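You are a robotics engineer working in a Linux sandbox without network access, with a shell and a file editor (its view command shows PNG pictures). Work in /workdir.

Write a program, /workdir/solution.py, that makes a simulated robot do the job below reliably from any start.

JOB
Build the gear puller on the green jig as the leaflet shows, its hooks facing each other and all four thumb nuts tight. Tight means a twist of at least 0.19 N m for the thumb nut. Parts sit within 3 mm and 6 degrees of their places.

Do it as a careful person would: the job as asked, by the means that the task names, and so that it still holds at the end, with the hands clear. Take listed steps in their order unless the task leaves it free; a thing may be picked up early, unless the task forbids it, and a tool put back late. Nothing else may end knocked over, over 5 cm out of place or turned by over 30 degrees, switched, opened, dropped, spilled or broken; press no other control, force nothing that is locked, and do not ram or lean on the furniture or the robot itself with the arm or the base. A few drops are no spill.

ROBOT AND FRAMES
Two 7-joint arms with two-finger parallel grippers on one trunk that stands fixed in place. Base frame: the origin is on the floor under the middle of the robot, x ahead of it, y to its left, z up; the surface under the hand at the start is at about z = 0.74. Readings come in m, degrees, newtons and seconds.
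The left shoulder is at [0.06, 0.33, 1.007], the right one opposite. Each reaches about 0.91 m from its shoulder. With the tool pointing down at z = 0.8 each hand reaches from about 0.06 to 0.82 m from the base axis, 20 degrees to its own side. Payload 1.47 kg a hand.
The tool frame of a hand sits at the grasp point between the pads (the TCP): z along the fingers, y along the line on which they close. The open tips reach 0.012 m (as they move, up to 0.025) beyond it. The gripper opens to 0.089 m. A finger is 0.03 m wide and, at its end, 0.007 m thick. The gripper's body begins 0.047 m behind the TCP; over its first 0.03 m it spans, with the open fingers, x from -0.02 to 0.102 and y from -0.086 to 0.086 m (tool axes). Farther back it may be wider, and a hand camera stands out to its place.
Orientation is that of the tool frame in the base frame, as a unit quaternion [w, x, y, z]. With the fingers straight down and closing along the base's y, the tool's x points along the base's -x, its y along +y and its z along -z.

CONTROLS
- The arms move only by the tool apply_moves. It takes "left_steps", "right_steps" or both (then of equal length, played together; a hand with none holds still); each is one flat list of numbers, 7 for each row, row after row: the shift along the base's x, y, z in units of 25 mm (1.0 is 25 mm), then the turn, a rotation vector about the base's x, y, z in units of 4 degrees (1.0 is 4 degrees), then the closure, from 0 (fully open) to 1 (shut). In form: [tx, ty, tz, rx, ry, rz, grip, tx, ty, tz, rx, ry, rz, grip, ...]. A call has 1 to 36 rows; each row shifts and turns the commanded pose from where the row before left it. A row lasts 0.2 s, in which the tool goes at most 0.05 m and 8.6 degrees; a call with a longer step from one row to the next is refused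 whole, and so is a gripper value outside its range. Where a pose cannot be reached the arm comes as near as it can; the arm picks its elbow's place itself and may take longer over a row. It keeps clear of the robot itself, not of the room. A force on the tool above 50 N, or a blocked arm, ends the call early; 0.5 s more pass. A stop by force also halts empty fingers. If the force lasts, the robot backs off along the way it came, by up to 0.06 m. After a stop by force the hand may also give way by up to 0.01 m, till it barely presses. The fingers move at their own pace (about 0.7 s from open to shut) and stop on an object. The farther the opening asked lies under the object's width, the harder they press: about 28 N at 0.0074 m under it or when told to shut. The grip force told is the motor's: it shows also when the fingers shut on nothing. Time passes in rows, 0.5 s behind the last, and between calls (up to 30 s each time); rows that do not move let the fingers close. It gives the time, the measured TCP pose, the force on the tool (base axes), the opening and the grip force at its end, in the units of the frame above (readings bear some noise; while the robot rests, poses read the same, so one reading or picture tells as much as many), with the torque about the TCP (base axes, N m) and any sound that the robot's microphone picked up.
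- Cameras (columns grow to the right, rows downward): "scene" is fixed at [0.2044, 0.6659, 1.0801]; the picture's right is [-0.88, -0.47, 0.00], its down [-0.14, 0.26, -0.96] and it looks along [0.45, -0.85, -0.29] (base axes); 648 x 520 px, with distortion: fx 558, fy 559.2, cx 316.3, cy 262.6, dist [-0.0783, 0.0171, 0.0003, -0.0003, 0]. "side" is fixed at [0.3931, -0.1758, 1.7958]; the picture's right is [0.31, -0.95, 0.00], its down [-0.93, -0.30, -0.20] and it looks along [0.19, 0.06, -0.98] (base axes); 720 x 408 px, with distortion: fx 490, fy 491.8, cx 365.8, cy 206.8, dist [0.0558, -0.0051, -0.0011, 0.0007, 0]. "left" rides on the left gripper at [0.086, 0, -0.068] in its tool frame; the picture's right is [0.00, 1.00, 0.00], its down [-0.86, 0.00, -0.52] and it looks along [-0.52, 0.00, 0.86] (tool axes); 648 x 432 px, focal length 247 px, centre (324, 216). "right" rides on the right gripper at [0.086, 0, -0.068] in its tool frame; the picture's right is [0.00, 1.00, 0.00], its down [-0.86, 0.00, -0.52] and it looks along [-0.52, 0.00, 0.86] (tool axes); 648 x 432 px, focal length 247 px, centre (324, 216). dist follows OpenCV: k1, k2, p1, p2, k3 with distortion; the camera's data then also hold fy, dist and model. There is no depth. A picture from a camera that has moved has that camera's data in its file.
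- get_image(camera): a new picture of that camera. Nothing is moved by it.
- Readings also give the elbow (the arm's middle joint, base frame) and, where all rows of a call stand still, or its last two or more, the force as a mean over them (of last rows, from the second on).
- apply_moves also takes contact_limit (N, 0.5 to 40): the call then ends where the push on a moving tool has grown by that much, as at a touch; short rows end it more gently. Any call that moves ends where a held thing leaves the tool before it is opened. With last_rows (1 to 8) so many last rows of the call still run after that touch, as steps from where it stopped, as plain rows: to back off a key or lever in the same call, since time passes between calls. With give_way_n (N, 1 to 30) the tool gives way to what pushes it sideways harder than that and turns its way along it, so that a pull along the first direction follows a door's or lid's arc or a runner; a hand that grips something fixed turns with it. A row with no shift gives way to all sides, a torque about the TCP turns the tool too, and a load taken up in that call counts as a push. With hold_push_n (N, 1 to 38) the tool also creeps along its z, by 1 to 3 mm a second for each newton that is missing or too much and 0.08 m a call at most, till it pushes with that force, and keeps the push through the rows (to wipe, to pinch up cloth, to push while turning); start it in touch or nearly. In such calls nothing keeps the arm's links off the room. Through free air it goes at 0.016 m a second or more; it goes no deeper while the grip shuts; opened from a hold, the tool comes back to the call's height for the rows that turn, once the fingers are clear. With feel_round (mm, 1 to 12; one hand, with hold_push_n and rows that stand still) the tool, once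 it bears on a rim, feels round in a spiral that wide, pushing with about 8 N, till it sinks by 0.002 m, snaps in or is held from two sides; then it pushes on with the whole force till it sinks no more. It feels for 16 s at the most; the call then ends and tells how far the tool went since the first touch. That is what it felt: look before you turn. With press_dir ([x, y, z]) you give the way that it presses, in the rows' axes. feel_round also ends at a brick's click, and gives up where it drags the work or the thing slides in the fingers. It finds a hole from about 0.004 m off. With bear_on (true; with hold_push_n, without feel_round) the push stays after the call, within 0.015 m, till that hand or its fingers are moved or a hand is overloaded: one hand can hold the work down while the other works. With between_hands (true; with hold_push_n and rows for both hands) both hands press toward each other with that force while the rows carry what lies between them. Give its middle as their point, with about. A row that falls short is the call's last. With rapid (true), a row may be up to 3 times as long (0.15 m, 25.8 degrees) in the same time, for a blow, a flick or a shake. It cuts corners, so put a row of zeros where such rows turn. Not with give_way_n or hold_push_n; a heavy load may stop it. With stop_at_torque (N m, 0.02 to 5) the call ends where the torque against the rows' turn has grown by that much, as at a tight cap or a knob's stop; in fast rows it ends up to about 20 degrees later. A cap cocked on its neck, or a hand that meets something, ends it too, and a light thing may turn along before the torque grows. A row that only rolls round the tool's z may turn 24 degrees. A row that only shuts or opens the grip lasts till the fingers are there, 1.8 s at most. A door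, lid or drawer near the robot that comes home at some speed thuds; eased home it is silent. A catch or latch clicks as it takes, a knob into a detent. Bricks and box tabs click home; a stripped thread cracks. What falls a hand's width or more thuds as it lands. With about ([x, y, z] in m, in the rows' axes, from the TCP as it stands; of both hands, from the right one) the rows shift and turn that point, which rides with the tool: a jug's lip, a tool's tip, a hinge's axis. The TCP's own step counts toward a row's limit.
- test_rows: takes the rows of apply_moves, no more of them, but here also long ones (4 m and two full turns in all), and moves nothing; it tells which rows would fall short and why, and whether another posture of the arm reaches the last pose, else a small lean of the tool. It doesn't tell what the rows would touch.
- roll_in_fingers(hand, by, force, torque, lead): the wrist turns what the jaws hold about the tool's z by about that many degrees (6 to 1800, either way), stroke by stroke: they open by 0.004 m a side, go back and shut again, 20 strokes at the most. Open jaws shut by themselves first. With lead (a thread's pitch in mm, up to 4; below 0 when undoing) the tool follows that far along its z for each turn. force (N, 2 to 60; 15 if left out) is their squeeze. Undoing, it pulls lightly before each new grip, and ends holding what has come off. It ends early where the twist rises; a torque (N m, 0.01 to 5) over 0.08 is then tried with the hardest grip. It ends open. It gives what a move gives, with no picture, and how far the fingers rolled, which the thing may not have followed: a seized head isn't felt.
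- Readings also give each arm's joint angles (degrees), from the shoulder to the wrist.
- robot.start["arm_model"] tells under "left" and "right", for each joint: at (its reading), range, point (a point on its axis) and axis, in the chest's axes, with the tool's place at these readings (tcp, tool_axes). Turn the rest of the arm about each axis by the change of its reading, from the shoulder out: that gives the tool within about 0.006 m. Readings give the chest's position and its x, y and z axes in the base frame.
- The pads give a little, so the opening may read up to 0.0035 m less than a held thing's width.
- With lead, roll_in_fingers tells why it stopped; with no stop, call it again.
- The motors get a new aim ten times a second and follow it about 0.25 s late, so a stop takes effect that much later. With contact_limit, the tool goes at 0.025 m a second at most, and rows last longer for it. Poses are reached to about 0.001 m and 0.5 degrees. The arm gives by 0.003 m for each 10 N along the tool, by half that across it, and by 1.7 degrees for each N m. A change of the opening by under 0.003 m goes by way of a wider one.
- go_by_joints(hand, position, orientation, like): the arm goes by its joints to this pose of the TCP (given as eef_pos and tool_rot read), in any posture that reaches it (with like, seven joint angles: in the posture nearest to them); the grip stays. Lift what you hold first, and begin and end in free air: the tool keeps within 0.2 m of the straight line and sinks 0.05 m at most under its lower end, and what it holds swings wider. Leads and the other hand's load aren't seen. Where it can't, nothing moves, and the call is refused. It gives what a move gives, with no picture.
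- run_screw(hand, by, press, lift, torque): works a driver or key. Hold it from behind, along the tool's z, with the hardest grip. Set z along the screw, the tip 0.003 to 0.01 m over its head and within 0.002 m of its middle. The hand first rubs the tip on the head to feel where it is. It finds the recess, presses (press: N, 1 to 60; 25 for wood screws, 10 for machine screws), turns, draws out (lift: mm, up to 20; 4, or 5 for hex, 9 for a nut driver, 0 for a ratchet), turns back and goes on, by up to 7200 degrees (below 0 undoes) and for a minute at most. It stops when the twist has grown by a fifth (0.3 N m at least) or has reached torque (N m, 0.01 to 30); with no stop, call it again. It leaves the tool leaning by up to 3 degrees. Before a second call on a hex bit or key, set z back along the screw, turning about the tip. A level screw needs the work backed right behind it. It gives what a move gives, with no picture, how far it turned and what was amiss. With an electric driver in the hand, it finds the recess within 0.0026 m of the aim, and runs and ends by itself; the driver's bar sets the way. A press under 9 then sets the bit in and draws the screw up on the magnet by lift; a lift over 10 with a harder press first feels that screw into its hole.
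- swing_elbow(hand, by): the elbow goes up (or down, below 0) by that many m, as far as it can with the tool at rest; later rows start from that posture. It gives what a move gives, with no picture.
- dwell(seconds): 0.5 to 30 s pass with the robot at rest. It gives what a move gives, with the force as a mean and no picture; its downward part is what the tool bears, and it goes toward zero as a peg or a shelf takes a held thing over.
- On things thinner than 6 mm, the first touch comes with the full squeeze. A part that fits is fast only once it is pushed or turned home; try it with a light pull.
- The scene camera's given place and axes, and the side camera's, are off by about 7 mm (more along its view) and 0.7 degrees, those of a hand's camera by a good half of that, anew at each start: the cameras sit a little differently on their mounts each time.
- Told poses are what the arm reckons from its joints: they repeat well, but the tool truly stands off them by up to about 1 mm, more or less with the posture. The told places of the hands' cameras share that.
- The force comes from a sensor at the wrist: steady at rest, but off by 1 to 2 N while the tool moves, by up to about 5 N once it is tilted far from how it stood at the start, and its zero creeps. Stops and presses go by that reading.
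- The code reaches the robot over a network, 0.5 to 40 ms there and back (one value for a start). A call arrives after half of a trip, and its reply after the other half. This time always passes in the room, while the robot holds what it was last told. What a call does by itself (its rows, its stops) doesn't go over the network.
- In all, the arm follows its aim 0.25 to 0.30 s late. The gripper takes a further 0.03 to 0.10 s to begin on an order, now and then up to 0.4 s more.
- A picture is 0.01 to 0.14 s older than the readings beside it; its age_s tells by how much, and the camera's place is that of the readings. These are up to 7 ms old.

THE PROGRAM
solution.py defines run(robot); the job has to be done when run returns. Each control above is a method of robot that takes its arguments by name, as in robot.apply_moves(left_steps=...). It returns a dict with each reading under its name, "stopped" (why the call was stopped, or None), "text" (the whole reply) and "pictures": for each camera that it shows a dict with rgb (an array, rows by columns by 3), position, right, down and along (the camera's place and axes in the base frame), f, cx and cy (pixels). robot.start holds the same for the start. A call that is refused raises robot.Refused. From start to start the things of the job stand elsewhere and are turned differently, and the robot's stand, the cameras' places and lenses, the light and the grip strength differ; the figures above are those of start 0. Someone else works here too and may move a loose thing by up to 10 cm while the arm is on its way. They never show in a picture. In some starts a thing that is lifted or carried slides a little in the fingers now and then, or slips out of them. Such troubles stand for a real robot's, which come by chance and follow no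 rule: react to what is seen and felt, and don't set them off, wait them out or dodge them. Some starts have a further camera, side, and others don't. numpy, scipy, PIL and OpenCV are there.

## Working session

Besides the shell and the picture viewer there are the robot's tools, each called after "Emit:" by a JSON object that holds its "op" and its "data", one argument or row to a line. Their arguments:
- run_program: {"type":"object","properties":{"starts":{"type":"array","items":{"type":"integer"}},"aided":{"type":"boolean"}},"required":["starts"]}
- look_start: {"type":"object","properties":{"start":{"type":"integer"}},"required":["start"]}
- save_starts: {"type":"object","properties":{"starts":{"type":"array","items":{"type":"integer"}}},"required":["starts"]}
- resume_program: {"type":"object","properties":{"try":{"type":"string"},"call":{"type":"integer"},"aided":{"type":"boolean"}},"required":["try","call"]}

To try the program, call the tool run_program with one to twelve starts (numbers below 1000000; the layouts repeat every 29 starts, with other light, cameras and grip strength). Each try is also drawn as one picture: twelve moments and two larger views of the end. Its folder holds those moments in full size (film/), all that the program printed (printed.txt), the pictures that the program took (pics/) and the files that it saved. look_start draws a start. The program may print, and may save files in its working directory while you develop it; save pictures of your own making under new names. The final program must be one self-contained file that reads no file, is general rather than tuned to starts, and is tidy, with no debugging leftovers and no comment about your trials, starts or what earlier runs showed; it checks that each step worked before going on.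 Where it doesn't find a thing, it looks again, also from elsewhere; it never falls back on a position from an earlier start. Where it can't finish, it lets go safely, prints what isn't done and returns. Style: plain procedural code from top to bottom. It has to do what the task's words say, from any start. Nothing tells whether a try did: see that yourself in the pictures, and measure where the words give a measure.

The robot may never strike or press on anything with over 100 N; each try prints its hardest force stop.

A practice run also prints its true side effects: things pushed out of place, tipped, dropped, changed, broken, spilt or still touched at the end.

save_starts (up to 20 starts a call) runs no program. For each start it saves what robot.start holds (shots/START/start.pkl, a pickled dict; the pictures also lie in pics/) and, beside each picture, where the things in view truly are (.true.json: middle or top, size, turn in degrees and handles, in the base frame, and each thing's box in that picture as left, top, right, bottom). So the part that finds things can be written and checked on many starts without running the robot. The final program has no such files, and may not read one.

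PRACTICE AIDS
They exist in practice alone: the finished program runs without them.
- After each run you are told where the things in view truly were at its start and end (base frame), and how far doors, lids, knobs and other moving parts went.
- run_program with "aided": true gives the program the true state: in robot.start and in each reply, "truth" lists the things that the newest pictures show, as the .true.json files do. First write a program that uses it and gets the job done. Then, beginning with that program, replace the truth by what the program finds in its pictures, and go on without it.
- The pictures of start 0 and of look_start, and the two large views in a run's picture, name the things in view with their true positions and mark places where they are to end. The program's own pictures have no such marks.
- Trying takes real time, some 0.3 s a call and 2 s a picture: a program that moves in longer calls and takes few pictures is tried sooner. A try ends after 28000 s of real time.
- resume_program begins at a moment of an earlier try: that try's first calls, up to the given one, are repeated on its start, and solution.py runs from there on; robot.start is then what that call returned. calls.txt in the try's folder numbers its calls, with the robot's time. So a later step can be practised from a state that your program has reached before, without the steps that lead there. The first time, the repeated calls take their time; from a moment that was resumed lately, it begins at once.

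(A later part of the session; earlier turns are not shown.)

```bash
cd /workdir && cat src/e_arm.py src/f_plan.py
```

```text
# ---------------------------------------------------------------- moving the arms

HANDS = ("right", "left")
SIDE, OTHER_HAND = {"left": 1, "right": -1}, {"left": "right", "right": "left"}
SHOULDER = {"left": np.array([0.06, 0.33, 1.007]), "right": np.array([0.06, -0.33, 1.007])}
UPPER_ARM, FOREARM, HAND_LENGTH, WRIST_OFFSET = 0.2977, 0.3512, 0.247, 0.076
BODY_POINTS = np.array(list(product((-45, 115), (-45, 45), (-48, -100)))) * MM


def pointing(side, tilt=0.0, lean=0.0):
    """A tool that points down, its camera towards the azimuth side, its fingers tilted that way and leaning across."""
    return pose(turn=(0, 0, side)) @ pose(turn=(0, -tilt, 0)) @ pose(turn=(180 + lean, 0, 0))


def reach(hand, tools):
    """For tool poses: the arm's length that is to spare (m) and the roll of the wrist (degrees)."""
    way, x, z = tools[..., :3, 3] - SHOULDER[hand], tools[..., :3, 0], tools[..., :3, 2]
    out = unit(way - (way * z).sum(axis=-1, keepdims=True) * z)
    spare = UPPER_ARM + FOREARM - np.linalg.norm(way - HAND_LENGTH * z - WRIST_OFFSET * out, axis=-1)
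    return spare, np.degrees(np.arctan2((np.cross(out, x) * z).sum(axis=-1), (out * x).sum(axis=-1)))


def posture(hand, tool):
    """The joint angles that reach a pose with the elbow up and the hand in the plane of the arm."""
    way, z = tool[:3, 3] - SHOULDER[hand], tool[:3, 2]
    out = unit(way - (way @ z) * z)
    normal, wrist = np.cross(out, z), way - HAND_LENGTH * z - WRIST_OFFSET * out
    span = min(length(wrist), UPPER_ARM + FOREARM - 1e-6)
    rise = np.degrees(np.arccos((UPPER_ARM ** 2 + span ** 2 - FOREARM ** 2) / (2 * UPPER_ARM * span))) + 10.16
    fall = np.degrees(np.arccos((FOREARM ** 2 + span ** 2 - UPPER_ARM ** 2) / (2 * FOREARM * span))) + 12.75
    upper, fore = (apply(pose(turn=-angle * normal), unit(wrist)) for angle in (rise, -fall))
    axes = Rotation.from_matrix(np.column_stack([np.cross(normal, upper), normal, upper]))
    first, second, third = axes.as_euler("ZYZ", degrees=True)
    if abs(third) > 90:
        first, second, third = wrapped(first + 180), -second, wrapped(third + 180)
    bend = np.degrees(np.arctan2(np.cross(fore, z) @ normal, fore @ z))
    sign = -SIDE[hand]
    return np.array([sign * first, second, sign * third, rise + fall, 0, bend, sign * reach(hand, tool)[1]])


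def tool_of(job, hand):
    w, x, y, z = job["reading"][hand + "_tool_rot"]
    return pose(job["reading"][hand + "_eef_pos"], Rotation.from_quat([x, y, z, w]).as_rotvec(degrees=True))


def opening_of(job, hand):
    return job["reading"][hand + "_opening"]


def send(job, hand, poses, **options):
    """Leads the arm's aim through the poses, one to a row. Gives why the arm stopped early, or None."""
    for first in range(0, len(poses), 36):
        steps = []
        for target in poses[first:first + 36]:
            aim, job["aim"][hand] = job["aim"][hand], target
            steps += [*(target - aim)[:3, 3] / 0.025, *turn_between(aim, target) / 4, job["grip"][hand]]
        job["reading"] = job["robot"].apply_moves(**{hand + "_steps": np.round(steps, 6).tolist()}, **options)
        log_reply(job, hand, "rows %d %s" % (len(steps) // 7, options or ""))  #DBG
        stopped = job["reading"]["stopped"] or ("out of reach" if "out of reach" in job["reading"]["text"] else None)
        if stopped:
            job["aim"][hand] = tool_of(job, hand)
            return stopped
    return None


def way_between(hand, start, end, step):
    """Poses on the straight line to the end, turning the way that keeps the wrist within its range."""
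    def split(tool):
        swing = Rotation.align_vectors([tool[:3, 2]], [-UP])[0].as_rotvec(degrees=True)
        side = azimuth(pose(turn=-swing)[:3, :3] @ tool[:3, 0])
        return np.r_[tool[:3, 3], swing, wrapped(side - azimuth(tool[:3, 3] - SHOULDER[hand]))]

    def poses_at(shares):
        return [pose(row[:3], row[3:6]) @ pointing(row[6] + azimuth(row[:3] - SHOULDER[hand]))
                for row in first + np.outer(shares, last - first)]

    first, last, shares = split(start), split(end), np.linspace(0, 1, 25)
    poses = poses_at(shares)
    rows = np.cumsum([0] + [max(length((b - a)[:3, 3]) / step, length(turn_between(a, b)) / 7.5) for a, b in zip(poses, poses[1:])])
    return poses_at(np.interp(np.linspace(0, rows[-1], int(rows[-1]) + 2)[1:], rows, shares))


def glide(job, hand, *targets, step=0.03):
    """Moves through free air. What the tool misses its target by is partly made up for in the next move."""
    poses = [job["aim"][hand]]
    for target in targets:
        poses += way_between(hand, poses[-1], target, step)
    stopped = send(job, hand, poses[1:])
    aim, tool = job["aim"][hand], tool_of(job, hand)
    miss, turn = (tool - aim)[:3, 3], turn_between(aim, tool)
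    log(job, "   . miss", hand[0], miss / MM, turn, "spare", reach(hand, aim)[0] / MM)  #DBG
    share = 1.0 if length(miss) > 2 * MM or length(turn) > 1.5 else 0.25
    job["aim"][hand] = shifted(pose(aim[:3, 3], turn * share) @ pose(-aim[:3, 3]) @ aim, miss * share)
    return stopped


def move(job, hand, *targets, step=0.03):
    """Moves through the targets; stuck on the way, the arm goes up and over by its joints. Gives whether it got there."""
    stopped = glide(job, hand, *targets, step=step)
    if stopped and "left the tool" not in stopped:
        log(job, "STUCK", stopped, job["reading"]["text"][-300:].replace("\n", " "))  #DBG
        glide(job, hand, risen(hand, job["aim"][hand], 0.05), drawn_in(job, hand, job["aim"][hand], 0.93))
        straighten_arm(job, hand, drawn_in(job, hand, targets[-1], 0.93))
        stopped = glide(job, hand, risen(hand, targets[-1], 0.04), targets[-1])
    return not stopped


def lower(job, hand, target, step, limit):
    """Goes straight down to the target, or until the tool meets something. Gives how high above it the tool ends."""
    height = (job["aim"][hand] - target)[2, 3]
    if length(turn_between(job["aim"][hand], target)) > 3 or length((job["aim"][hand] - target)[:2, 3]) > 0.005:
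        glide(job, hand, raised(target, height))
    poses = [raised(target, rise) for rise in np.linspace(height, 0, int(abs(height) / step) + 2)[1:]]
    if send(job, hand, poses, contact_limit=limit):
        job["aim"][hand] = raised(target, (tool_of(job, hand) - target)[2, 3])
    return (tool_of(job, hand) - target)[2, 3]


def risen(hand, tool, by):
    """The tool straight above its place: by so much, or as far as the arm reaches."""
    while by > 0 and reach(hand, raised(tool, by))[0] < 0.002:
        by -= 0.002
    return raised(tool, max(by, 0.0))


def lift(job, hand, by):
    glide(job, hand, risen(hand, job["aim"][hand], by), step=0.012)


def set_opening(job, hand, opening):
    job["grip"][hand] = float(np.clip(1 - opening / WIDE_OPEN, 0, 1))


def work_fingers(job, hand, opening):
    set_opening(job, hand, opening)
    send(job, hand, [job["aim"][hand]])


def straighten_arm(job, hand, tool):
    """Goes to a pose in free air by the joints, into the plain posture, if the arm can."""
    x, y, z, w = Rotation.from_matrix(tool[:3, :3]).as_quat().tolist()
    try:
        job["reading"] = job["robot"].go_by_joints(hand=hand, position=tool[:3, 3].tolist(), orientation=[w, x, y, z],
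                                                   like=posture(hand, tool).tolist())
        job["aim"][hand] = tool_of(job, hand) if job["reading"]["stopped"] else tool
        log_reply(job, hand, "joints")  #DBG
    except job["robot"].Refused:
        log(job, "REFUSED joints", show(tool))  #DBG
        glide(job, hand, tool)


def parking(hand):
    return shifted(pointing(30 * SIDE[hand]), (0.36, 0.50 * SIDE[hand], 1.05))


def is_parked(job, hand):
    return length((job["aim"][hand] - parking(hand))[:3, 3]) < 0.02


def drawn_in(job, hand, tool, height):
    """The tool at this height or above, drawn towards its shoulder until it is in easy reach and clear of the leaflet."""
    tool = raised(tool, max(0.0, height - tool[2, 3]))
    back = unit((SHOULDER[hand] - tool[:3, 3]) * [1, 1, 0]) * 0.005
    for _ in range(80):
        ahead, _, up = apply(inverse(job["leaflet"]) @ tool, BODY_POINTS).T
        if reach(hand, tool)[0] > 0.004 and (ahead < up / LEAFLET_SLOPE - 0.025).all():
            break
        tool = shifted(tool, back)
    return tool


def crossing(job, hand, target, height):
    """The poses by which the tool goes up, over everything on the table, and to above the target."""
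    start = job["aim"][hand]
    if length((target - start)[:2, 3]) < 0.012 and length(turn_between(start, target)) < 12:
        return []
    ends = [risen(hand, tool, min(height - tool[2, 3], 0.06)) for tool in (start, target)]
    return [ends[0], drawn_in(job, hand, start, height), drawn_in(job, hand, target, height), ends[1]]


def park(job, hand):
    return is_parked(job, hand) or move(job, hand, *crossing(job, hand, parking(hand), 0.95)[:2], parking(hand), step=0.045)


def travel(job, hand, target):
    """Takes the empty hand to a pose, with the other hand out of the way. Gives whether it got there."""
    way = crossing(job, hand, target, 0.89)
    if not park(job, OTHER_HAND[hand]) or (way and not move(job, hand, *way[:3], step=0.045)):
        return False
    if way and np.abs(job["reading"][hand + "_joint angles"] - posture(hand, way[2])).max() > 15:
        straighten_arm(job, hand, way[2])
    return move(job, hand, *way[3:], target)


def take_picture(job, hand):
    shot = job["robot"].get_image(camera=hand)
    job["truth"] = shot.get("truth")  #DBG
    shot = shot["pictures"][hand]
    picture = {"rgb": shot["rgb"], "smooth": cv2.GaussianBlur(shot["rgb"].astype(np.float32), (0, 0), 0.6),
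               "f": shot["f"], "centre": np.array([shot["cx"], shot["cy"]]) - 0.5,
               "tool": tool_of(job, hand), "opening": opening_of(job, hand), "leaflet": job["leaflet"]}
    set_mount(picture, job["mount"][hand])
    log_picture(job, hand, picture)  #DBG
    return picture


# ---------------------------------------------------------------- choosing grasps

MAP_CORNER, MAP_SIZE = np.array([0.1, -0.75]), (1000, 1500)
MARGINS = (1, 2, 4)
SYMMETRY = {"bolt": 60, "nut": 15, "strap": 180}


def everything(job):
    return [job["jig"]] + job["fixtures"] + job["seated"] + job["loose"]


def box_points(x, y, z, spacing):
    """Points over the faces of a box that is given by its three ranges in mm."""
    axes = [np.linspace(low, high, int(np.ceil(abs(high - low) / spacing)) + 1) for low, high in (x, y, z)]
    points = np.stack(np.meshgrid(*axes), axis=-1).reshape(-1, 3)
    return points[(points == [x[0], y[0], z[0]]).any(axis=1) | (points == [x[1], y[1], z[1]]).any(axis=1)] * MM


@lru_cache(None)
def gripper_points(opening, width):
    """Points over a gripper that stands at this opening, with its tips as far out as they come on a part of this width."""
    pad, tip = opening / 2 / MM, tip_reach(width) / MM
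    finger = np.vstack([box_points((-15.5, 15.5), (pad, pad + 7), (tip - 36, tip), 7),
                        box_points((-8, 8), (pad + 8, pad + 14.5), (tip - 36, tip - 14), 9),
                        box_points((-17, 17), (pad, pad + 34), (-50, tip - 44), 18)])
    return np.vstack([finger, finger * [1, -1, 1], box_points((-42, 112), (-45, 45), (-100, -48), 30)])


def relief(job):
    """Maps in mm cells of how high things stand, grown sideways by each of the margins."""
    heights = np.full(MAP_SIZE, TABLE - MM, np.float32)
    tops = [apply(thing["pose"], piece) for thing in everything(job) for piece in SHAPES[thing["kind"]]["pieces"]]
    for rise in np.arange(0, 0.3, 0.005):
        band = oblong(rise / LEAFLET_SLOPE - 0.009, 0.16, -LEAFLET_WIDTH / 2 - 0.007, LEAFLET_WIDTH / 2 + 0.007)
        tops.append(apply(job["leaflet"], at_height(band, rise + 0.005)))
    for top in sorted(tops, key=lambda corners: corners[:, 2].max()):
        cells = ((top[:, :2] - MAP_CORNER) / MM * 16)[:, ::-1].astype(np.int32)
        cv2.fillConvexPoly(heights, cv2.convexHull(cells), float(top[:, 2].max()), shift=4)
    return [cv2.dilate(heights, cv2.getStructuringElement(cv2.MORPH_ELLIPSE, (2 * m + 1, 2 * m + 1))) for m in MARGINS]


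def crowding(maps, tool, points):
    """The cost of how near the points of a tool come to things: 0 with room to spare, infinite in collision."""
    points = apply(tool, points)
    cells = tuple(np.clip(((points[:, :2] - MAP_CORNER) / MM).round().astype(int), 0, np.array(MAP_SIZE) - 1).T)
    for heights, cost in zip(maps[::-1], (0, 4, 14)):
        if (points[:, 2] > heights[cells]).all():
            return cost
    return np.inf


def grasps_at(use, site, sides, width, touch, lows, tilts, slides=(0,), leans=(0,), cost=0.0):
    """Grasps round a site of a part (all in mm and degrees, in the part's frame).

    Their use is to "seat" the part, to "turn" it over, or only to "move" it to a better place. The pads should
    cover the patch touch = (half its length, lowest z, highest z). A low is the height of the lowest fingertip;
    a slide moves the fingers towards the camera's side.
    """
    half, bottom, top = touch
    patch = np.array([[x, 0, z] for x in np.linspace(-half, half, 7) for z in np.linspace(bottom, top, 7)])
    tip, grasps = tip_reach(width * MM) / MM, []
    corners = prism(oblong(-15.5, 15.5, -width / 2 - 7, width / 2 + 7), tip, tip)
    for low, tilt, slide, lean in product(lows, tilts, slides, leans):
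        tool = shifted(pointing(0, tilt, lean), (slide, 0, (bottom + top) / 2))
        tool = shifted(tool, tool[:3, 2] * (low - apply(tool, corners)[:, 2].min()) / tool[2, 2])
        x, _, z = apply(inverse(tool), patch).T
        covered = ((np.abs(x) < 15) & (z < tip - 0.3) & (z > tip - 36)).mean()
        if covered > 0.12:
            tool[:3, 3] *= MM
            price = cost + 0.25 * abs(tilt) + 2.0 * abs(lean) + 0.4 * abs(slide) + 15 * (1 - covered)
            grasps += [{"tool": flat(site[0] * MM, site[1] * MM, 0, side) @ tool, "width": width * MM, "cost": price,
                        "low": low * MM, "side": side, "use": "move" if lean else use} for side in sides]
    return grasps


ALL_ROUND, LENGTHWISE, CROSSWISE = range(0, 360, 15), (0, 180), (90, 270)
LEANS = (0, 4, -4, 8, -8, 16, -16, 24, -24)
LEG_GRASPS = [grasp for use, x, width, cost in (("seat", -41, 15, 0), ("seat", -34, 15.5, 2), ("turn", -24, 16, 8),
                                                ("seat", -52, 14, 4), ("move", -63, 13, 12)) for side in LENGTHWISE
              for grasp in grasps_at(use, (x, 0), [side], width, (14, 1, 15), (2, 12.6), range(0, 43, 6), (0,), LEANS, cost + side / 60)]
EDGEWISE_LEG_GRASPS = [grasp for use, x in (("turn", -24), ("move", -41), ("move", -60))
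                       for grasp in grasps_at(use, (x, 0), LENGTHWISE, 16, (14, 3, 16), (2,), range(0, 43, 6), (0,), LEANS[:5])]
GRASPS = {
    "bolt": grasps_at("seat", (0, 0), ALL_ROUND, 8, (0, 24, 37), (21,), (0, 6, 12), (0, 5, -5))
    + grasps_at("seat", (0, 0), ALL_ROUND, 8, (0, 22, 37), (16,), range(18, 43, 6), (0, 5, -5))
    + grasps_at("move", (0, 0), ALL_ROUND, 8, (0, 22, 37), (16,), (48, 54), (0, -6)),
    "nut": grasps_at("seat", (0, 0), ALL_ROUND, 23.5, (0, 4.5, 14.5), (3.5,), (0,))
    + grasps_at("seat", (0, 0), ALL_ROUND, 23.5, (0, 4.5, 14.5), (2.5,), (12,), cost=45)
    + grasps_at("move", (0, 0), ALL_ROUND, 23.5, (0, 4.5, 14.5), (1.5,), range(0, 49, 6), (0, 5, 9, -5, -9)),
    "strap": grasps_at("seat", (0, 0), LENGTHWISE, 20, (14, 0.7, 3.3), (0.2,), (0, 2, 4))
    + [grasp for x in (10, -10, 20, -20, 30, -30)
       for grasp in grasps_at("move", (x, 0), LENGTHWISE, 20, (14, 0.7, 3.3), (0.2,), (0, 3), cost=abs(x) / 3)]
    + grasps_at("move", (0, 0), CROSSWISE, 75, (4, -2, 6), (-4, -8, -12), range(0, 49, 6), (0, 6), cost=10)
    + grasps_at("move", (0, 0), CROSSWISE, 75, (4, -2, 6), (0.2,), range(0, 37, 6), (0, 6, 11), cost=25)
    + [grasp for x in (0, 18, -18)
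       for grasp in grasps_at("move", (x, 0), LENGTHWISE, 20, (14, 0.7, 3.3), (0.2,), (8, 14, 20, 26), (0, 6), cost=50)],
    "yoke": grasps_at("seat", (0, 0), LENGTHWISE, 84, (3, 1, 15), (1.5,), range(0, 43, 6), (0, 6))
    + [grasp for x, side in product((31, -31), LENGTHWISE)
       for grasp in grasps_at("move", (x, 0), [side], 11, (14, 7, 9), (1.5,), range(0, 37, 6), (0,), LEANS[:7], 10)]
    + [grasp for y, side in ((-23, 90), (-28, 90), (23, 270), (28, 270))
       for grasp in grasps_at("move", (0, y), [side], 22.5, (14, 1, 15), (2,), range(0, 49, 6), (0,), LEANS[:5], abs(y) - 15)],
    "left leg": LEG_GRASPS,
    "right leg": LEG_GRASPS,
    "hook-up leg": EDGEWISE_LEG_GRASPS,
    "hook-down leg": EDGEWISE_LEG_GRASPS,
    "lying bolt": grasps_at("turn", (6, 0), [0], 8, (10, 4.5, 5.5), (1,), [-32], [-9.5])
    + grasps_at("move", (4, 0), LENGTHWISE, 8, (12, 4.5, 5.5), (1,), range(0, 43, 6), (0,), LEANS[:7])
    + grasps_at("move", (0, 0), CROSSWISE, 39.3, (3, 3, 7), (1,), range(0, 31, 6), (0, 6, 11, -6, -11), cost=15),
    "lying nut": grasps_at("turn", (0, 0), [0], 23.5, (5, 11, 12), (1,), [-32], [2])
    + grasps_at("move", (0, 0), LENGTHWISE, 23.5, (5, 11, 12), (2, 5), range(0, 43, 6), (0,), LEANS + (32, -32)),
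    "upturned nut": grasps_at("turn", (0, 0), ALL_ROUND, 16.1, (0, 12, 15), (11.8,), [0])
    + grasps_at("move", (0, 0), ALL_ROUND, 23.5, (0, 0.5, 10.5), (1.5,), range(0, 43, 6), (0, 5, -5)),
}

# Grasps for tight places, in which only a corner of each pad gets hold of a part: its sites, sides, width, patch and lows.
PINCHES = {
    "strap": [([(x, 0) for x in (0, 10, -10, 20, -20)], (0, 180), 20, (4, 0.7, 3.3), (0.2, -3)),
              ([(27.5, 0), (-27.5, 0)], ALL_ROUND, 20, (0, 0.7, 3.3), (0.2, -3)),
              ([(0, 0)], (80, 90, 100, 260, 270, 280), 75, (0, 0.7, 3.3), (0.2, -3))],
    "nut": [([(0, 0)], ALL_ROUND, 23.5, (0, 4.5, 14.5), (3, 7, 10.5))],
    "upturned nut": [([(0, 0)], ALL_ROUND, 23.5, (0, 0.5, 10.5), (2, 7)), ([(0, 0)], ALL_ROUND, 16.1, (0, 12, 15), (11.8,))],
    "lying nut": [([(0, 0)], (0, 180), 23.5, (4, 10, 13), (3, 8)), ([(-2, 0)], (75, 90, 105, 255, 270, 285), 15, (3, 6, 17), (4, 12))],
}
for kind, pinches in PINCHES.items():
    GRASPS[kind] += [grasp for sites, *rest in pinches for site in sites
                     for grasp in grasps_at("move", site, *rest, (-15, 0, 15, 30, 45), (0, 7, -7, 13, -13), (0, 6, -6), 70)]
TAKING_OVER = {"leg": grasps_at("move", (-62, 0), LENGTHWISE, 14, (14, 1, 15), (-2,), [0]),
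               "nut": grasps_at("move", (0, 0), LENGTHWISE, 23.5, (0, 4.5, 14.5), (6.5,), [0])}
MEETING_PLACE = (0.45, 0, 0.92)


def tool_cost(maps, hand, tool, points):
    """The cost of working at this tool pose, from the arm's reach and the room round the fingers."""
    spare, roll = reach(hand, np.array([tool, raised(tool, 0.055)]))
    wrist = apply(tool, (0, 0, -HAND_LENGTH))
    across = -SIDE[hand] * azimuth(wrist - SHOULDER[hand])
    if spare.min() < 0.002 or spare.max() > 0.36 or np.abs(roll).max() > 162 or wrist[0] < 0.22 or across > 56:
        return np.inf
    return crowding(maps, tool, points) + max(0.0, 0.012 - spare.min()) * 300 + abs(roll[0]) / 90 + max(0.0, across - 42) * 1.5


def best_gap(maps, hand, tool, width):
    """The cost of a tool pose with the fingers apart for a part of this width, and the opening that suits it."""
    wide, narrow = (min(width + more, WIDE_OPEN) for more in (0.012, 0.005))
    cost = tool_cost(maps, hand, tool, gripper_points(wide, width))
    if cost < 4:
        return cost, wide
    return min((cost, wide), (tool_cost(maps, hand, tool, gripper_points(narrow, width)) + 3, narrow))


def best_seating(maps, hand, kind, seat, held, width):
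    """The cheapest of the like ways to put a held part on its seat: cost, the part's pose, opening to let go."""
    ways = []
    for turn in range(0, 360, SYMMETRY.get(kind, 360)):
        place = seat @ flat(0, 0, 0, turn)
        cost, opening = best_gap(maps, hand, place @ inverse(held), width)
        ways.append((cost, turn, place, opening))
    cost, _, place, opening = min(ways, key=lambda way: way[:2])
    return cost, place, opening


def meeting(hand, held, kind):
    """The poses of the giving and the taking tool at which a part, held as this kind, can change hands. Or None."""
    centred = pose(-middle_of(kind, pose()))
    for yaw, roll, grasp in product(LENGTHWISE, (45, -45, 90, -90), TAKING_OVER[family(kind)]):
        place = flat(*MEETING_PLACE, yaw) @ pose(turn=(roll, 0, 0)) @ centred
        tools = place @ inverse(held), place @ grasp["tool"]
        if all(tool[0, 0] > 0.5 and tool[2, 2] < 0.15 and tool[1, 2] * side < -0.5 for tool, side in zip(tools, (SIDE[hand], -SIDE[hand]))):
            return tools
    return None


def grasp_prices(job, maps, kind, step):
    """The costs, by (hand, number of grasp), of the grasps that seat a part for a step, or turn it the way that is wanted."""
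    prices, wanted, seat = {}, step["kind"], job["jig"]["pose"] @ step["seat"]
    for hand, (number, grasp) in product(HANDS, enumerate(GRASPS[kind])):
        if grasp["use"] == ("seat" if kind == wanted else "turn"):
            held, cost = inverse(grasp["tool"]), 0
            if kind == wanted:
                cost = best_seating(maps, hand, kind, seat, held, grasp["width"])[0]
            elif family(kind) == "leg" and not meeting(hand, held @ LIES[kind] @ inverse(LIES[wanted]), wanted):
                cost = np.inf
            if cost < np.inf:
                prices[hand, number] = cost + grasp["cost"]
    return prices


def best_grasp(maps, part, prices):
    """The cheapest grasp on a part, given their prices. Grasps like those that have failed on it cost more."""
    best, grasps = {"cost": np.inf}, GRASPS[part["kind"]]
    for (hand, number), price in sorted(prices.items(), key=lambda item: item[1]):
        if price >= best["cost"]:
            break
        grasp = grasps[number]
        tool = part["pose"] @ grasp["tool"]
        cost, opening = best_gap(maps, hand, tool, grasp["width"])
        cost += 12 * sum(length(turn_between(tool, failed)) < 10 for failed in part.get("failed", []))
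        if price + cost < best["cost"]:
            best = {"cost": price + cost, "hand": hand, "grasp": grasp, "opening": opening, "part": part}
    return best


def plan_fetch(job, parts, step, only_move=False):
    """Which of these like parts to take for a step and how: directly if that is good, or else by way of the table."""
    maps, kind = relief(job), parts[0]["kind"]
    direct = {key: price + 3 * is_parked(job, key[0]) for key, price in grasp_prices(job, maps, kind, step).items()}
    by_table = {(hand, number): grasp["cost"] + 25 + min(direct.values(), default=0) + 3 * is_parked(job, hand)
                for hand, (number, grasp) in product(HANDS, enumerate(GRASPS[kind]))}
    plans = []
    for part in parts:
        plan = best_grasp(maps, part, by_table)
        plans.append({**plan, "direct": False, "cost": plan["cost"] + 10 * part.get("moves", 0)})
        if part["pose"][2, 3] in FLOORS and not only_move:
            plans.append({**best_grasp(maps, part, direct), "direct": True})
    return {**min(plans, key=lambda plan: plan["cost"]), "step": step}


def tool_to_leave(hold, place):
    """The tool's pose that leaves a held part at a place on the table, a little above it if the fingers reach lower."""
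    tool = place @ inverse(hold["held"])
    return raised(tool, max(0.0, TABLE + 0.2 * MM - apply(tool, gripper_points(hold["width"], hold["width"]))[:, 2].min()))


def plan_put_down(job, hold, step):
    """A free place on the table where a held part can be left and then taken well, and the opening to let go of it."""
    part, hand, jig = hold["part"], hold["hand"], job["jig"]["pose"]
    maps, corners = relief(job), SHAPES[part["kind"]]["corners"]
    prices = grasp_prices(job, maps, part["kind"], step)
    taken = np.vstack([points_of(thing) for thing in everything(job)])[:, :2]
    middle = middle_of(part["kind"], pose()) * [1, 1, 0]
    room = np.linalg.norm(corners[:, :2] - middle[:2], axis=1).max() + 0.04
    spots = [jig[:2, 3] + (x, y) for x in np.arange(-0.24, 0.05, 0.02) for y in np.arange(-0.28, 0.29, 0.02) if max(-x, abs(y)) > 0.11]
    spots.sort(key=lambda spot: max(0.0, room - np.linalg.norm(taken - spot, axis=1).min()) * 10 + length(spot - jig[:2, 3]))
    best = (np.inf, part["pose"], hold["width"] + 0.005)
    for rank, (x, y) in enumerate(spots[:200:4]):
        if best[0] < 2 * rank + min(prices.values(), default=0) + 4:
            break
        for yaw in range(0, 360, 30):
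            place = flat(x, y, TABLE, yaw) @ pose(-middle)
            cost, opening = best_gap(maps, hand, tool_to_leave(hold, place), hold["width"])
            cost += 2 * rank + length(turn_between(job["aim"][hand] @ hold["held"], place)) / 90
            if cost < best[0]:
                cost += min(best_grasp(maps, {"kind": part["kind"], "pose": place}, prices)["cost"], 200)
                best = min(best, (cost, place, opening), key=lambda item: item[0])
    return best[1:]
```

```bash
cd /workdir && cat src/g_stock.py src/h_handle.py
```

```text
# ---------------------------------------------------------------- taking stock

NEEDED = {"yoke": 1, "leg": 2, "nut": 4, "strap": 4, "bolt": 4}
LEAST_SCORE = {"yoke": 0.45, "leg": 0.45, "nut": 0.48, "strap": 0.42, "bolt": 0.4}
FIRST_SPOTS = np.array([(0.42, 0.33), (0.58, 0.33), (0.74, 0.33), (0.74, 0.11), (0.58, 0.11), (0.42, 0.11)])
OTHER_SPOTS = np.array([(0.35, 0.22), (0.5, 0.4), (0.66, 0.4), (0.84, 0.38), (0.84, 0.2), (0.66, 0.22), (0.5, 0.22),
                        (0.35, 0.04), (0.5, 0.04), (0.66, 0.04), (0.8, 0.04)])
NEAR_SPOTS = [[(-0.07, 0), (0.03, 0.06), (0.03, -0.06)], [(-0.12, 0.07), (-0.12, -0.07), (-0.02, 0), (0.1, 0)]]


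def look_over(job, hand, spots, height):
    """Pictures of each of the spots from above, with the fingers wide open."""
    pictures = []
    for x, y in spots:
        eye = np.clip(x, 0.42, 0.74)
        tool = pointing(0, 28 + np.degrees(np.arctan2(x - eye, height - TABLE)))
        set_opening(job, hand, WIDE_OPEN)
        travel(job, hand, drawn_in(job, hand, shifted(tool, (eye, y, height) - apply(tool, MOUNT[:3, 3])), 0))
        pictures.append(take_picture(job, hand))
    return pictures


def look_all_over(job, spots, height):
    return [picture for hand in HANDS for picture in look_over(job, hand, spots * [1, SIDE[hand]], height)]


def survey(job):
    """Looks over the whole table with both hands, and learns how their cameras sit."""
    pictures = []
    for hand in HANDS:
        straighten_arm(job, hand, parking(hand))
    for hand in HANDS:
        own = look_over(job, hand, FIRST_SPOTS * [1, SIDE[hand]], 1.02)
        job["mount"][hand], found = camera_mount(own)
        log(job, "mount", hand, found, (inverse(MOUNT) @ job["mount"][hand])[:3, 3] / MM)  #DBG
        for picture in own:
            set_mount(picture, job["mount"][hand])
        pictures += own
    return pictures


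def place_of(thing):
    return middle_of(thing["kind"], thing["pose"])


def points_of(thing):
    return apply(thing["pose"], SHAPES[thing["kind"]]["points"][::3])


def depths(points, things):
    """How deep each point lies in the table or in one of the things; below 0, how far outside it is."""
    solids = [solid @ inverse(thing["pose"]) for thing in things for solid in SHAPES[thing["kind"]]["solids"]]
    return np.max([TABLE - points[:, 2]] + [-(points @ solid[:, :3].T + solid[:, 3]).max(axis=1) for solid in solids], axis=0)


def coincides(thing, others):
    """Whether much of a thing's upper half lies in or on the others."""
    points = points_of(thing)
    return (depths(points[points[:, 2] >= np.median(points[:, 2])], others) > -1.5 * MM).mean() > 0.3


def lacking(job, kind):
    return NEEDED[family(kind)] - sum(family(part["kind"]) == family(kind) for part in job["seated"] + job["loose"])


def is_plausible(job, thing):
    """Whether something that looks like a part rests on what is there, and is neither a known thing nor inside one."""
    depth = depths(points_of(thing), everything(job))
    rests = depth.max() > -5 * MM or (thing["pose"][2, 3] == RAIL_TOP and not job["fixtures"])
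    pierced = family(thing["kind"]) == "bolt" and depths(points_of(job["jig"]), [thing]).max() > 2.2 * MM
    return rests and not pierced and (depth > 3 * MM).mean() < 0.15 and not coincides(thing, everything(job))


def add_parts(job, things, margin):
    """Adds the best of these things to the loose parts, as far as such parts are lacking and they score well by this margin."""
    def merit(thing):
        doubts = sum(other["kind"] == thing["kind"] and coincides(thing, [other]) for other in job["mistakes"])
        return thing["score"] - 0.08 * doubts - LEAST_SCORE[family(thing["kind"])]

    for thing in sorted(things, key=merit, reverse=True):
        if lacking(job, thing["kind"]) and merit(thing) > margin and is_plausible(job, thing):
            job["loose"].append(thing)
            log(job, "found", thing["kind"], thing["score"], show(thing["pose"]))  #DBG
        elif thing["score"] > 0.42 and job["reading"]["clock"] > 80 and not coincides(thing, job["seated"] + job["loose"]):  #DBG
            log(job, "   not", thing["kind"], thing["score"], show(thing["pose"]), is_plausible(job, thing))  #DBG


def work_place(job, near=None):
    """The window of the table round the jig where its parts may be, or the part of that near a place."""
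    x, y, _ = job["jig"]["pose"][:3, 3]
    low, high = np.array([0.23, y - 0.475]), np.array([x + 0.38, y + 0.47])
    if near is not None:
        low, high = np.maximum(low, np.minimum(near, high) - 0.17), np.minimum(high, np.maximum(near, low) + 0.17)
    return low[0], high[0], low[1], high[1]


def look_for(job, names, near=None):
    """Searches for the lacking parts of these names, however they lie: near a place first, then all over the table.

    Something that looks only a little like a part is taken for it when nothing better has turned up.
    """
    rounds, things = [(None, FIRST_SPOTS, 1.02, 0.03), (None, OTHER_SPOTS, 0.97, -0.03)], []
    if near is not None:
        rounds[:0] = [(near, near + np.array(spots), 0.97, margin) for spots, margin in zip(NEAR_SPOTS, (0.1, 0.05))]
    for middle, spots, height, margin in rounds:
        kinds = [kind for kind in LIES if family(kind) in names and lacking(job, kind)]
        if not kinds:
            return
        log(job, "LOOK", "ALL OVER" if middle is None else "NEAR", names, middle)  #DBG
        if middle is None:
            pictures = look_all_over(job, spots, height)
        else:
            pictures = look_over(job, "left" if middle[1] > 0 else "right", spots, height)
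        things += [thing for kind in kinds for thing in search(pictures, work_place(job, middle), kind, 12)]
        add_parts(job, things, margin)


def note_rest(job):
    """Takes note of the straps' rest, from the straps that lie on it."""
    straps = np.array([part["pose"][:3, 3] for part in job["loose"] if part["kind"] == "strap" and part["pose"][2, 3] == RAIL_TOP])
    if len(straps) > 1:
        along = np.linalg.svd(straps - straps.mean(axis=0))[2][0]
        job["fixtures"] = [{"kind": "rest", "pose": flat(*straps.mean(axis=0)[:2], TABLE, azimuth(along))}]


def find_jig(pictures):
    jigs = [jig for jig in search(pictures, (0.3, 0.9, -0.45, 0.45), "jig", 2, JIG_TOP) if jig["score"] > 0.45]
    return max(jigs, key=lambda jig: jig["score"], default=None)


def take_stock(job):
    """Finds the jig, the leaflet, the parts and the straps' rest. Gives whether the jig is there."""
    pictures = survey(job)
    job["jig"] = find_jig(pictures)
    if not job["jig"]:
        pictures += look_all_over(job, OTHER_SPOTS, 1.02)
        job["jig"] = find_jig(pictures)
    if not job["jig"]:
        return False
    job["leaflet"] = leaflet_foot(pictures, job["jig"]["pose"])
    log(job, "jig", job["jig"]["score"], show(job["jig"]["pose"]), "leaflet", show(job["leaflet"]))  #DBG
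    for picture in pictures:
        picture["leaflet"] = job["leaflet"]
    for name, count in NEEDED.items():
        kinds, floor = [kind for kind in LIES if family(kind) == name and kind not in FALLEN], RAIL_TOP if name == "strap" else TABLE
        add_parts(job, [thing for kind in kinds for thing in search(pictures, work_place(job), kind, 3 * count + 2, floor)], 0.05)
        note_rest(job)
    look_for(job, NEEDED)
    note_rest(job)
    return True


# ---------------------------------------------------------------- picking up, turning over and putting down


def neighbours(job, thing):
    return [(SHAPES[other["kind"]], other["pose"]) for other in everything(job)
            if other is not thing and length(place_of(other) - place_of(thing)) < 0.15]


def forget(job, part):
    job["loose"] = [other for other in job["loose"] if other is not part]


def check_place(job, picture, part):
    """Fits a loose part anew. Gives whether it lies as was thought; if it isn't there at all, it is searched for."""
    old, others = dict(part), neighbours(job, part)
    fits = [(*fit_thing([picture], kind, old["pose"] @ flat(0, 0, 0, more), (7, 4, 2, 1.5), others), kind)
            for kind in LIES if family(kind) == family(old["kind"]) for more in LOOKS[kind].get("close", [0])]
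    bonus = {kind: looks.get("favour", 0) - looks.get("handicap", 0) + 0.05 * (kind == old["kind"]) for kind, looks in LOOKS.items()}
    place, found, kind = max(fits, key=lambda item: item[1] + bonus[item[2]])
    log(job, "check", kind, found, [round(float(item[1]), 2) for item in fits], show(place), "was", old["kind"], show(old["pose"]), view=(kind, place))  #DBG
    if found < 0.34:
        forget(job, part)
        job["mistakes"].append(part)
        look_for(job, [family(kind)], place_of(part)[:2])
        return False
    part.update(kind=kind, pose=place)
    return kind == old["kind"] and length(place_of(part) - place_of(old)) < 4 * MM


def is_held(job, hold):
    return job["grip"][hold["hand"]] == 1 and opening_of(job, hold["hand"]) > hold["width"] - 5 * MM


def has_slid(job, picture, hold):
    """Looks whether the held part has slid or turned between the pads, and if so takes note of its new pose."""
    pads, kind = pose((0, 0, tip_reach(hold["width"]) - 0.006)), hold["part"]["kind"]

    def fit_from(start, spread, spans):
        def moved(values):
            return pads @ pose(start[:3] + values[:3], start[3:] + values[3:]) @ inverse(pads) @ hold["held"]

        term = (picture, SHAPES[kind], lambda v: inverse(picture["mount"]) @ moved(v), [picture["fingers"]])
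        values, found, _ = fit([term], spread, spans)
        return moved(values), found[0]

    _, before = fit_from(np.zeros(6), (0.3 * MM, 0.2 * MM, 0.3 * MM, 0.4, 0.4, 0.4), (2, 1.5))
    held, found = max((fit_from(np.array([0, 0, drop * MM, 0, pitch, 0]), (3 * MM, 0.4 * MM, 3 * MM, 2, 6, 2), (7, 4, 2, 1.5))
                       for drop, pitch in product((0, 6), (0, 12, -12))), key=lambda item: item[1])
    shown = visible_edges(picture, SHAPES[kind], inverse(picture["mount"]) @ held, [picture["fingers"]])
    new, old = (to_pixels(picture, apply(inverse(picture["mount"]) @ frame, SHAPES[kind]["points"][shown])) for frame in (held, hold["held"]))
    shift = np.percentile(np.linalg.norm(new - old, axis=1), 75) if len(shown) else 0
    slid = shift > 4 and found > max(0.33, before * (2 if kind in ("bolt", "nut") else 1.35))
    log(job, "SLID" if slid else "held", kind, before, found, shift, show(held), "was", show(hold["held"]), "op", opening_of(job, hold["hand"]) / MM, view=(kind, picture["tool"] @ held))  #DBG
    if slid:
        hold["held"] = held
    return slid


def let_go(job, hand, opening, rise=0.04):
    work_fingers(job, hand, opening)
    lift(job, hand, rise)


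def grip_at(job, hand, tool, grasp):
    """Lowers the open fingers to a grasp, feeling for the floor if they have to come near it, and shuts them."""
    feel_floor = 0 < grasp["low"] < MM
    if lower(job, hand, raised(tool, 0.004 * feel_floor), 0.005, 5) > 2 * MM:
        return False
    if feel_floor:
        floor = lower(job, hand, raised(tool, -0.005), 0.0007, 2) - 0.005
        log(job, "touch", floor / MM)  #DBG
        send(job, hand, [raised(tool, np.clip(floor, -0.002, 0.002) + 0.0008)])
    work_fingers(job, hand, 0)
    return -2.5 * MM < opening_of(job, hand) - grasp["width"] < (2.5 if grasp["use"] == "seat" else 5) * MM


def way_out(job, part, tool, width):
    """The sideways steps that take a gripped part out from under whatever lies over it."""
    def is_free(shift, rises):
        return depths(np.vstack([points + shift + UP * rise * MM for rise in rises]), everything(job)).max() < 1.5 * MM

    maps, points, ways = relief(job), points_of(part), at_height(arc(0.003), 0)
    for count in range(10):
        ways = [way for way in ways if is_free(way * count, [1])
                and crowding(maps, shifted(tool, way * count + UP * MM), gripper_points(width, width)) < np.inf]
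        for way in ways:
            if is_free(way * count, range(4, 30, 4)):
                return [way * (step + 1) + UP * MM for step in range(count)]
    return []


def pick(job, plan):
    """Takes a part as planned and lifts it. Gives the hold, or None if the fingers didn't get it."""
    part, hand, grasp = plan["part"], plan["hand"], plan["grasp"]
    planned, hover = part["pose"] @ grasp["tool"], max(0.04, TABLE + 0.056 - part["pose"][2, 3] - max(grasp["low"], 0))
    log(job, "PICK", part["kind"], hand, plan["direct"], plan["cost"], show(planned), plan["opening"], grasp["low"])  #DBG
    set_opening(job, hand, max(plan["opening"], 0.06))
    if not travel(job, hand, raised(planned, hover)):
        part.setdefault("failed", []).append(planned)
        return None
    if not check_place(job, take_picture(job, hand), part):
        return None
    tool = part["pose"] @ grasp["tool"]
    if part["kind"] == "bolt":
        tool = swung(tool, part["pose"][:3, 3], turn_between(tool, planned)[2])
    work_fingers(job, hand, plan["opening"])
    if not grip_at(job, hand, tool, grasp):
        log(job, "MISSED", opening_of(job, hand))  #DBG
        let_go(job, hand, plan["opening"], hover)
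        part.setdefault("failed", []).append(planned)
        return None
    forget(job, part)
    x, _, z = (inverse(tool_of(job, hand)) @ tool)[:3, 3]
    sag = 2 * length((apply(tool, (0, 0, tip_reach(grasp["width"]) - 0.008)) - place_of(part))[:2])
    log(job, "   out", len(way_out(job, part, tool, grasp["width"])))  #DBG
    send(job, hand, [shifted(job["aim"][hand], shift) for shift in way_out(job, part, tool, grasp["width"])], contact_limit=6)
    lift(job, hand, hover)
    return {"part": dict(part), "hand": hand, "width": grasp["width"], "sag": sag,
            "held": pose((x, 0, z)) @ inverse(tool) @ part["pose"]}


def carry(job, hold, target):
    """Takes a held part over everything on the table until the tool is at the target. Gives whether it got there."""
    hand, corners = hold["hand"], SHAPES[hold["part"]["kind"]]["corners"]
    hanging = max(tool[2, 3] - apply(tool @ hold["held"], corners)[:, 2].min() for tool in (job["aim"][hand], target))
    way = crossing(job, hand, target, TABLE + 0.06 + hanging + hold["sag"])
    return is_held(job, hold) and move(job, hand, *way, target) and is_held(job, hold)


def put_down(job, hold, step):
    """Leaves a held part on the table where it is easy to take again. Gives whether it got there."""
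    hand, part = hold["hand"], hold["part"]
    place, opening = plan_put_down(job, hold, step)
    tool = tool_to_leave(hold, place)
    log(job, "PUT DOWN", part["kind"], show(place), show(tool))  #DBG
    if not carry(job, hold, raised(tool, 0.03)):
        return False
    if lower(job, hand, raised(tool, 0.006), 0.004, 6) < 2 * MM and is_held(job, hold):
        lower(job, hand, raised(tool, -0.005), 0.001, 3)
    log(job, "touch", (tool_of(job, hand) - tool)[2, 3] / MM)  #DBG
    let_go(job, hand, opening)
    job["loose"].append({"kind": part["kind"], "pose": place, "moves": part.get("moves", 0) + 1})
    return True


def hand_over(job, hold, held, wanted):
    """Turns a part over by passing it to the other hand. If that hand misses it, the hold stays as it was."""
    giver, taker, tools = hold["hand"], OTHER_HAND[hold["hand"]], meeting(hold["hand"], held, wanted)
    if not tools or not carry(job, hold, tools[0]):
        return
    back, width = pose((0, 0, -0.06)), TAKING_OVER[family(wanted)][0]["width"]
    set_opening(job, taker, width + 0.018)
    if move(job, taker, tools[1] @ back) and not glide(job, taker, tools[1], step=0.01):
        work_fingers(job, taker, 0)
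        log(job, "TAKEN", opening_of(job, taker))  #DBG
        if abs(opening_of(job, taker) - width) < 4 * MM:
            hold.update(hand=taker, width=width, held=inverse(tools[1]) @ tools[0] @ held)
            hold["part"]["kind"] = wanted
    free = OTHER_HAND[hold["hand"]]
    work_fingers(job, free, width + 0.018)
    glide(job, free, job["aim"][free] @ back, step=0.015)
    park(job, free)


def turn_over(job, hold, wanted, grasp):
    """Gets a held part the right way up: a lying one just by the way it is put down, any other with both hands."""
    kind = hold["part"]["kind"]
    held = hold["held"] @ flat(0, 0, 0, grasp["side"] * (kind == "upturned nut")) @ LIES[kind] @ inverse(LIES[wanted])
    if kind.startswith("lying"):
        hold["held"], hold["part"]["kind"] = held, wanted
    else:
        hand_over(job, hold, held, wanted)
```

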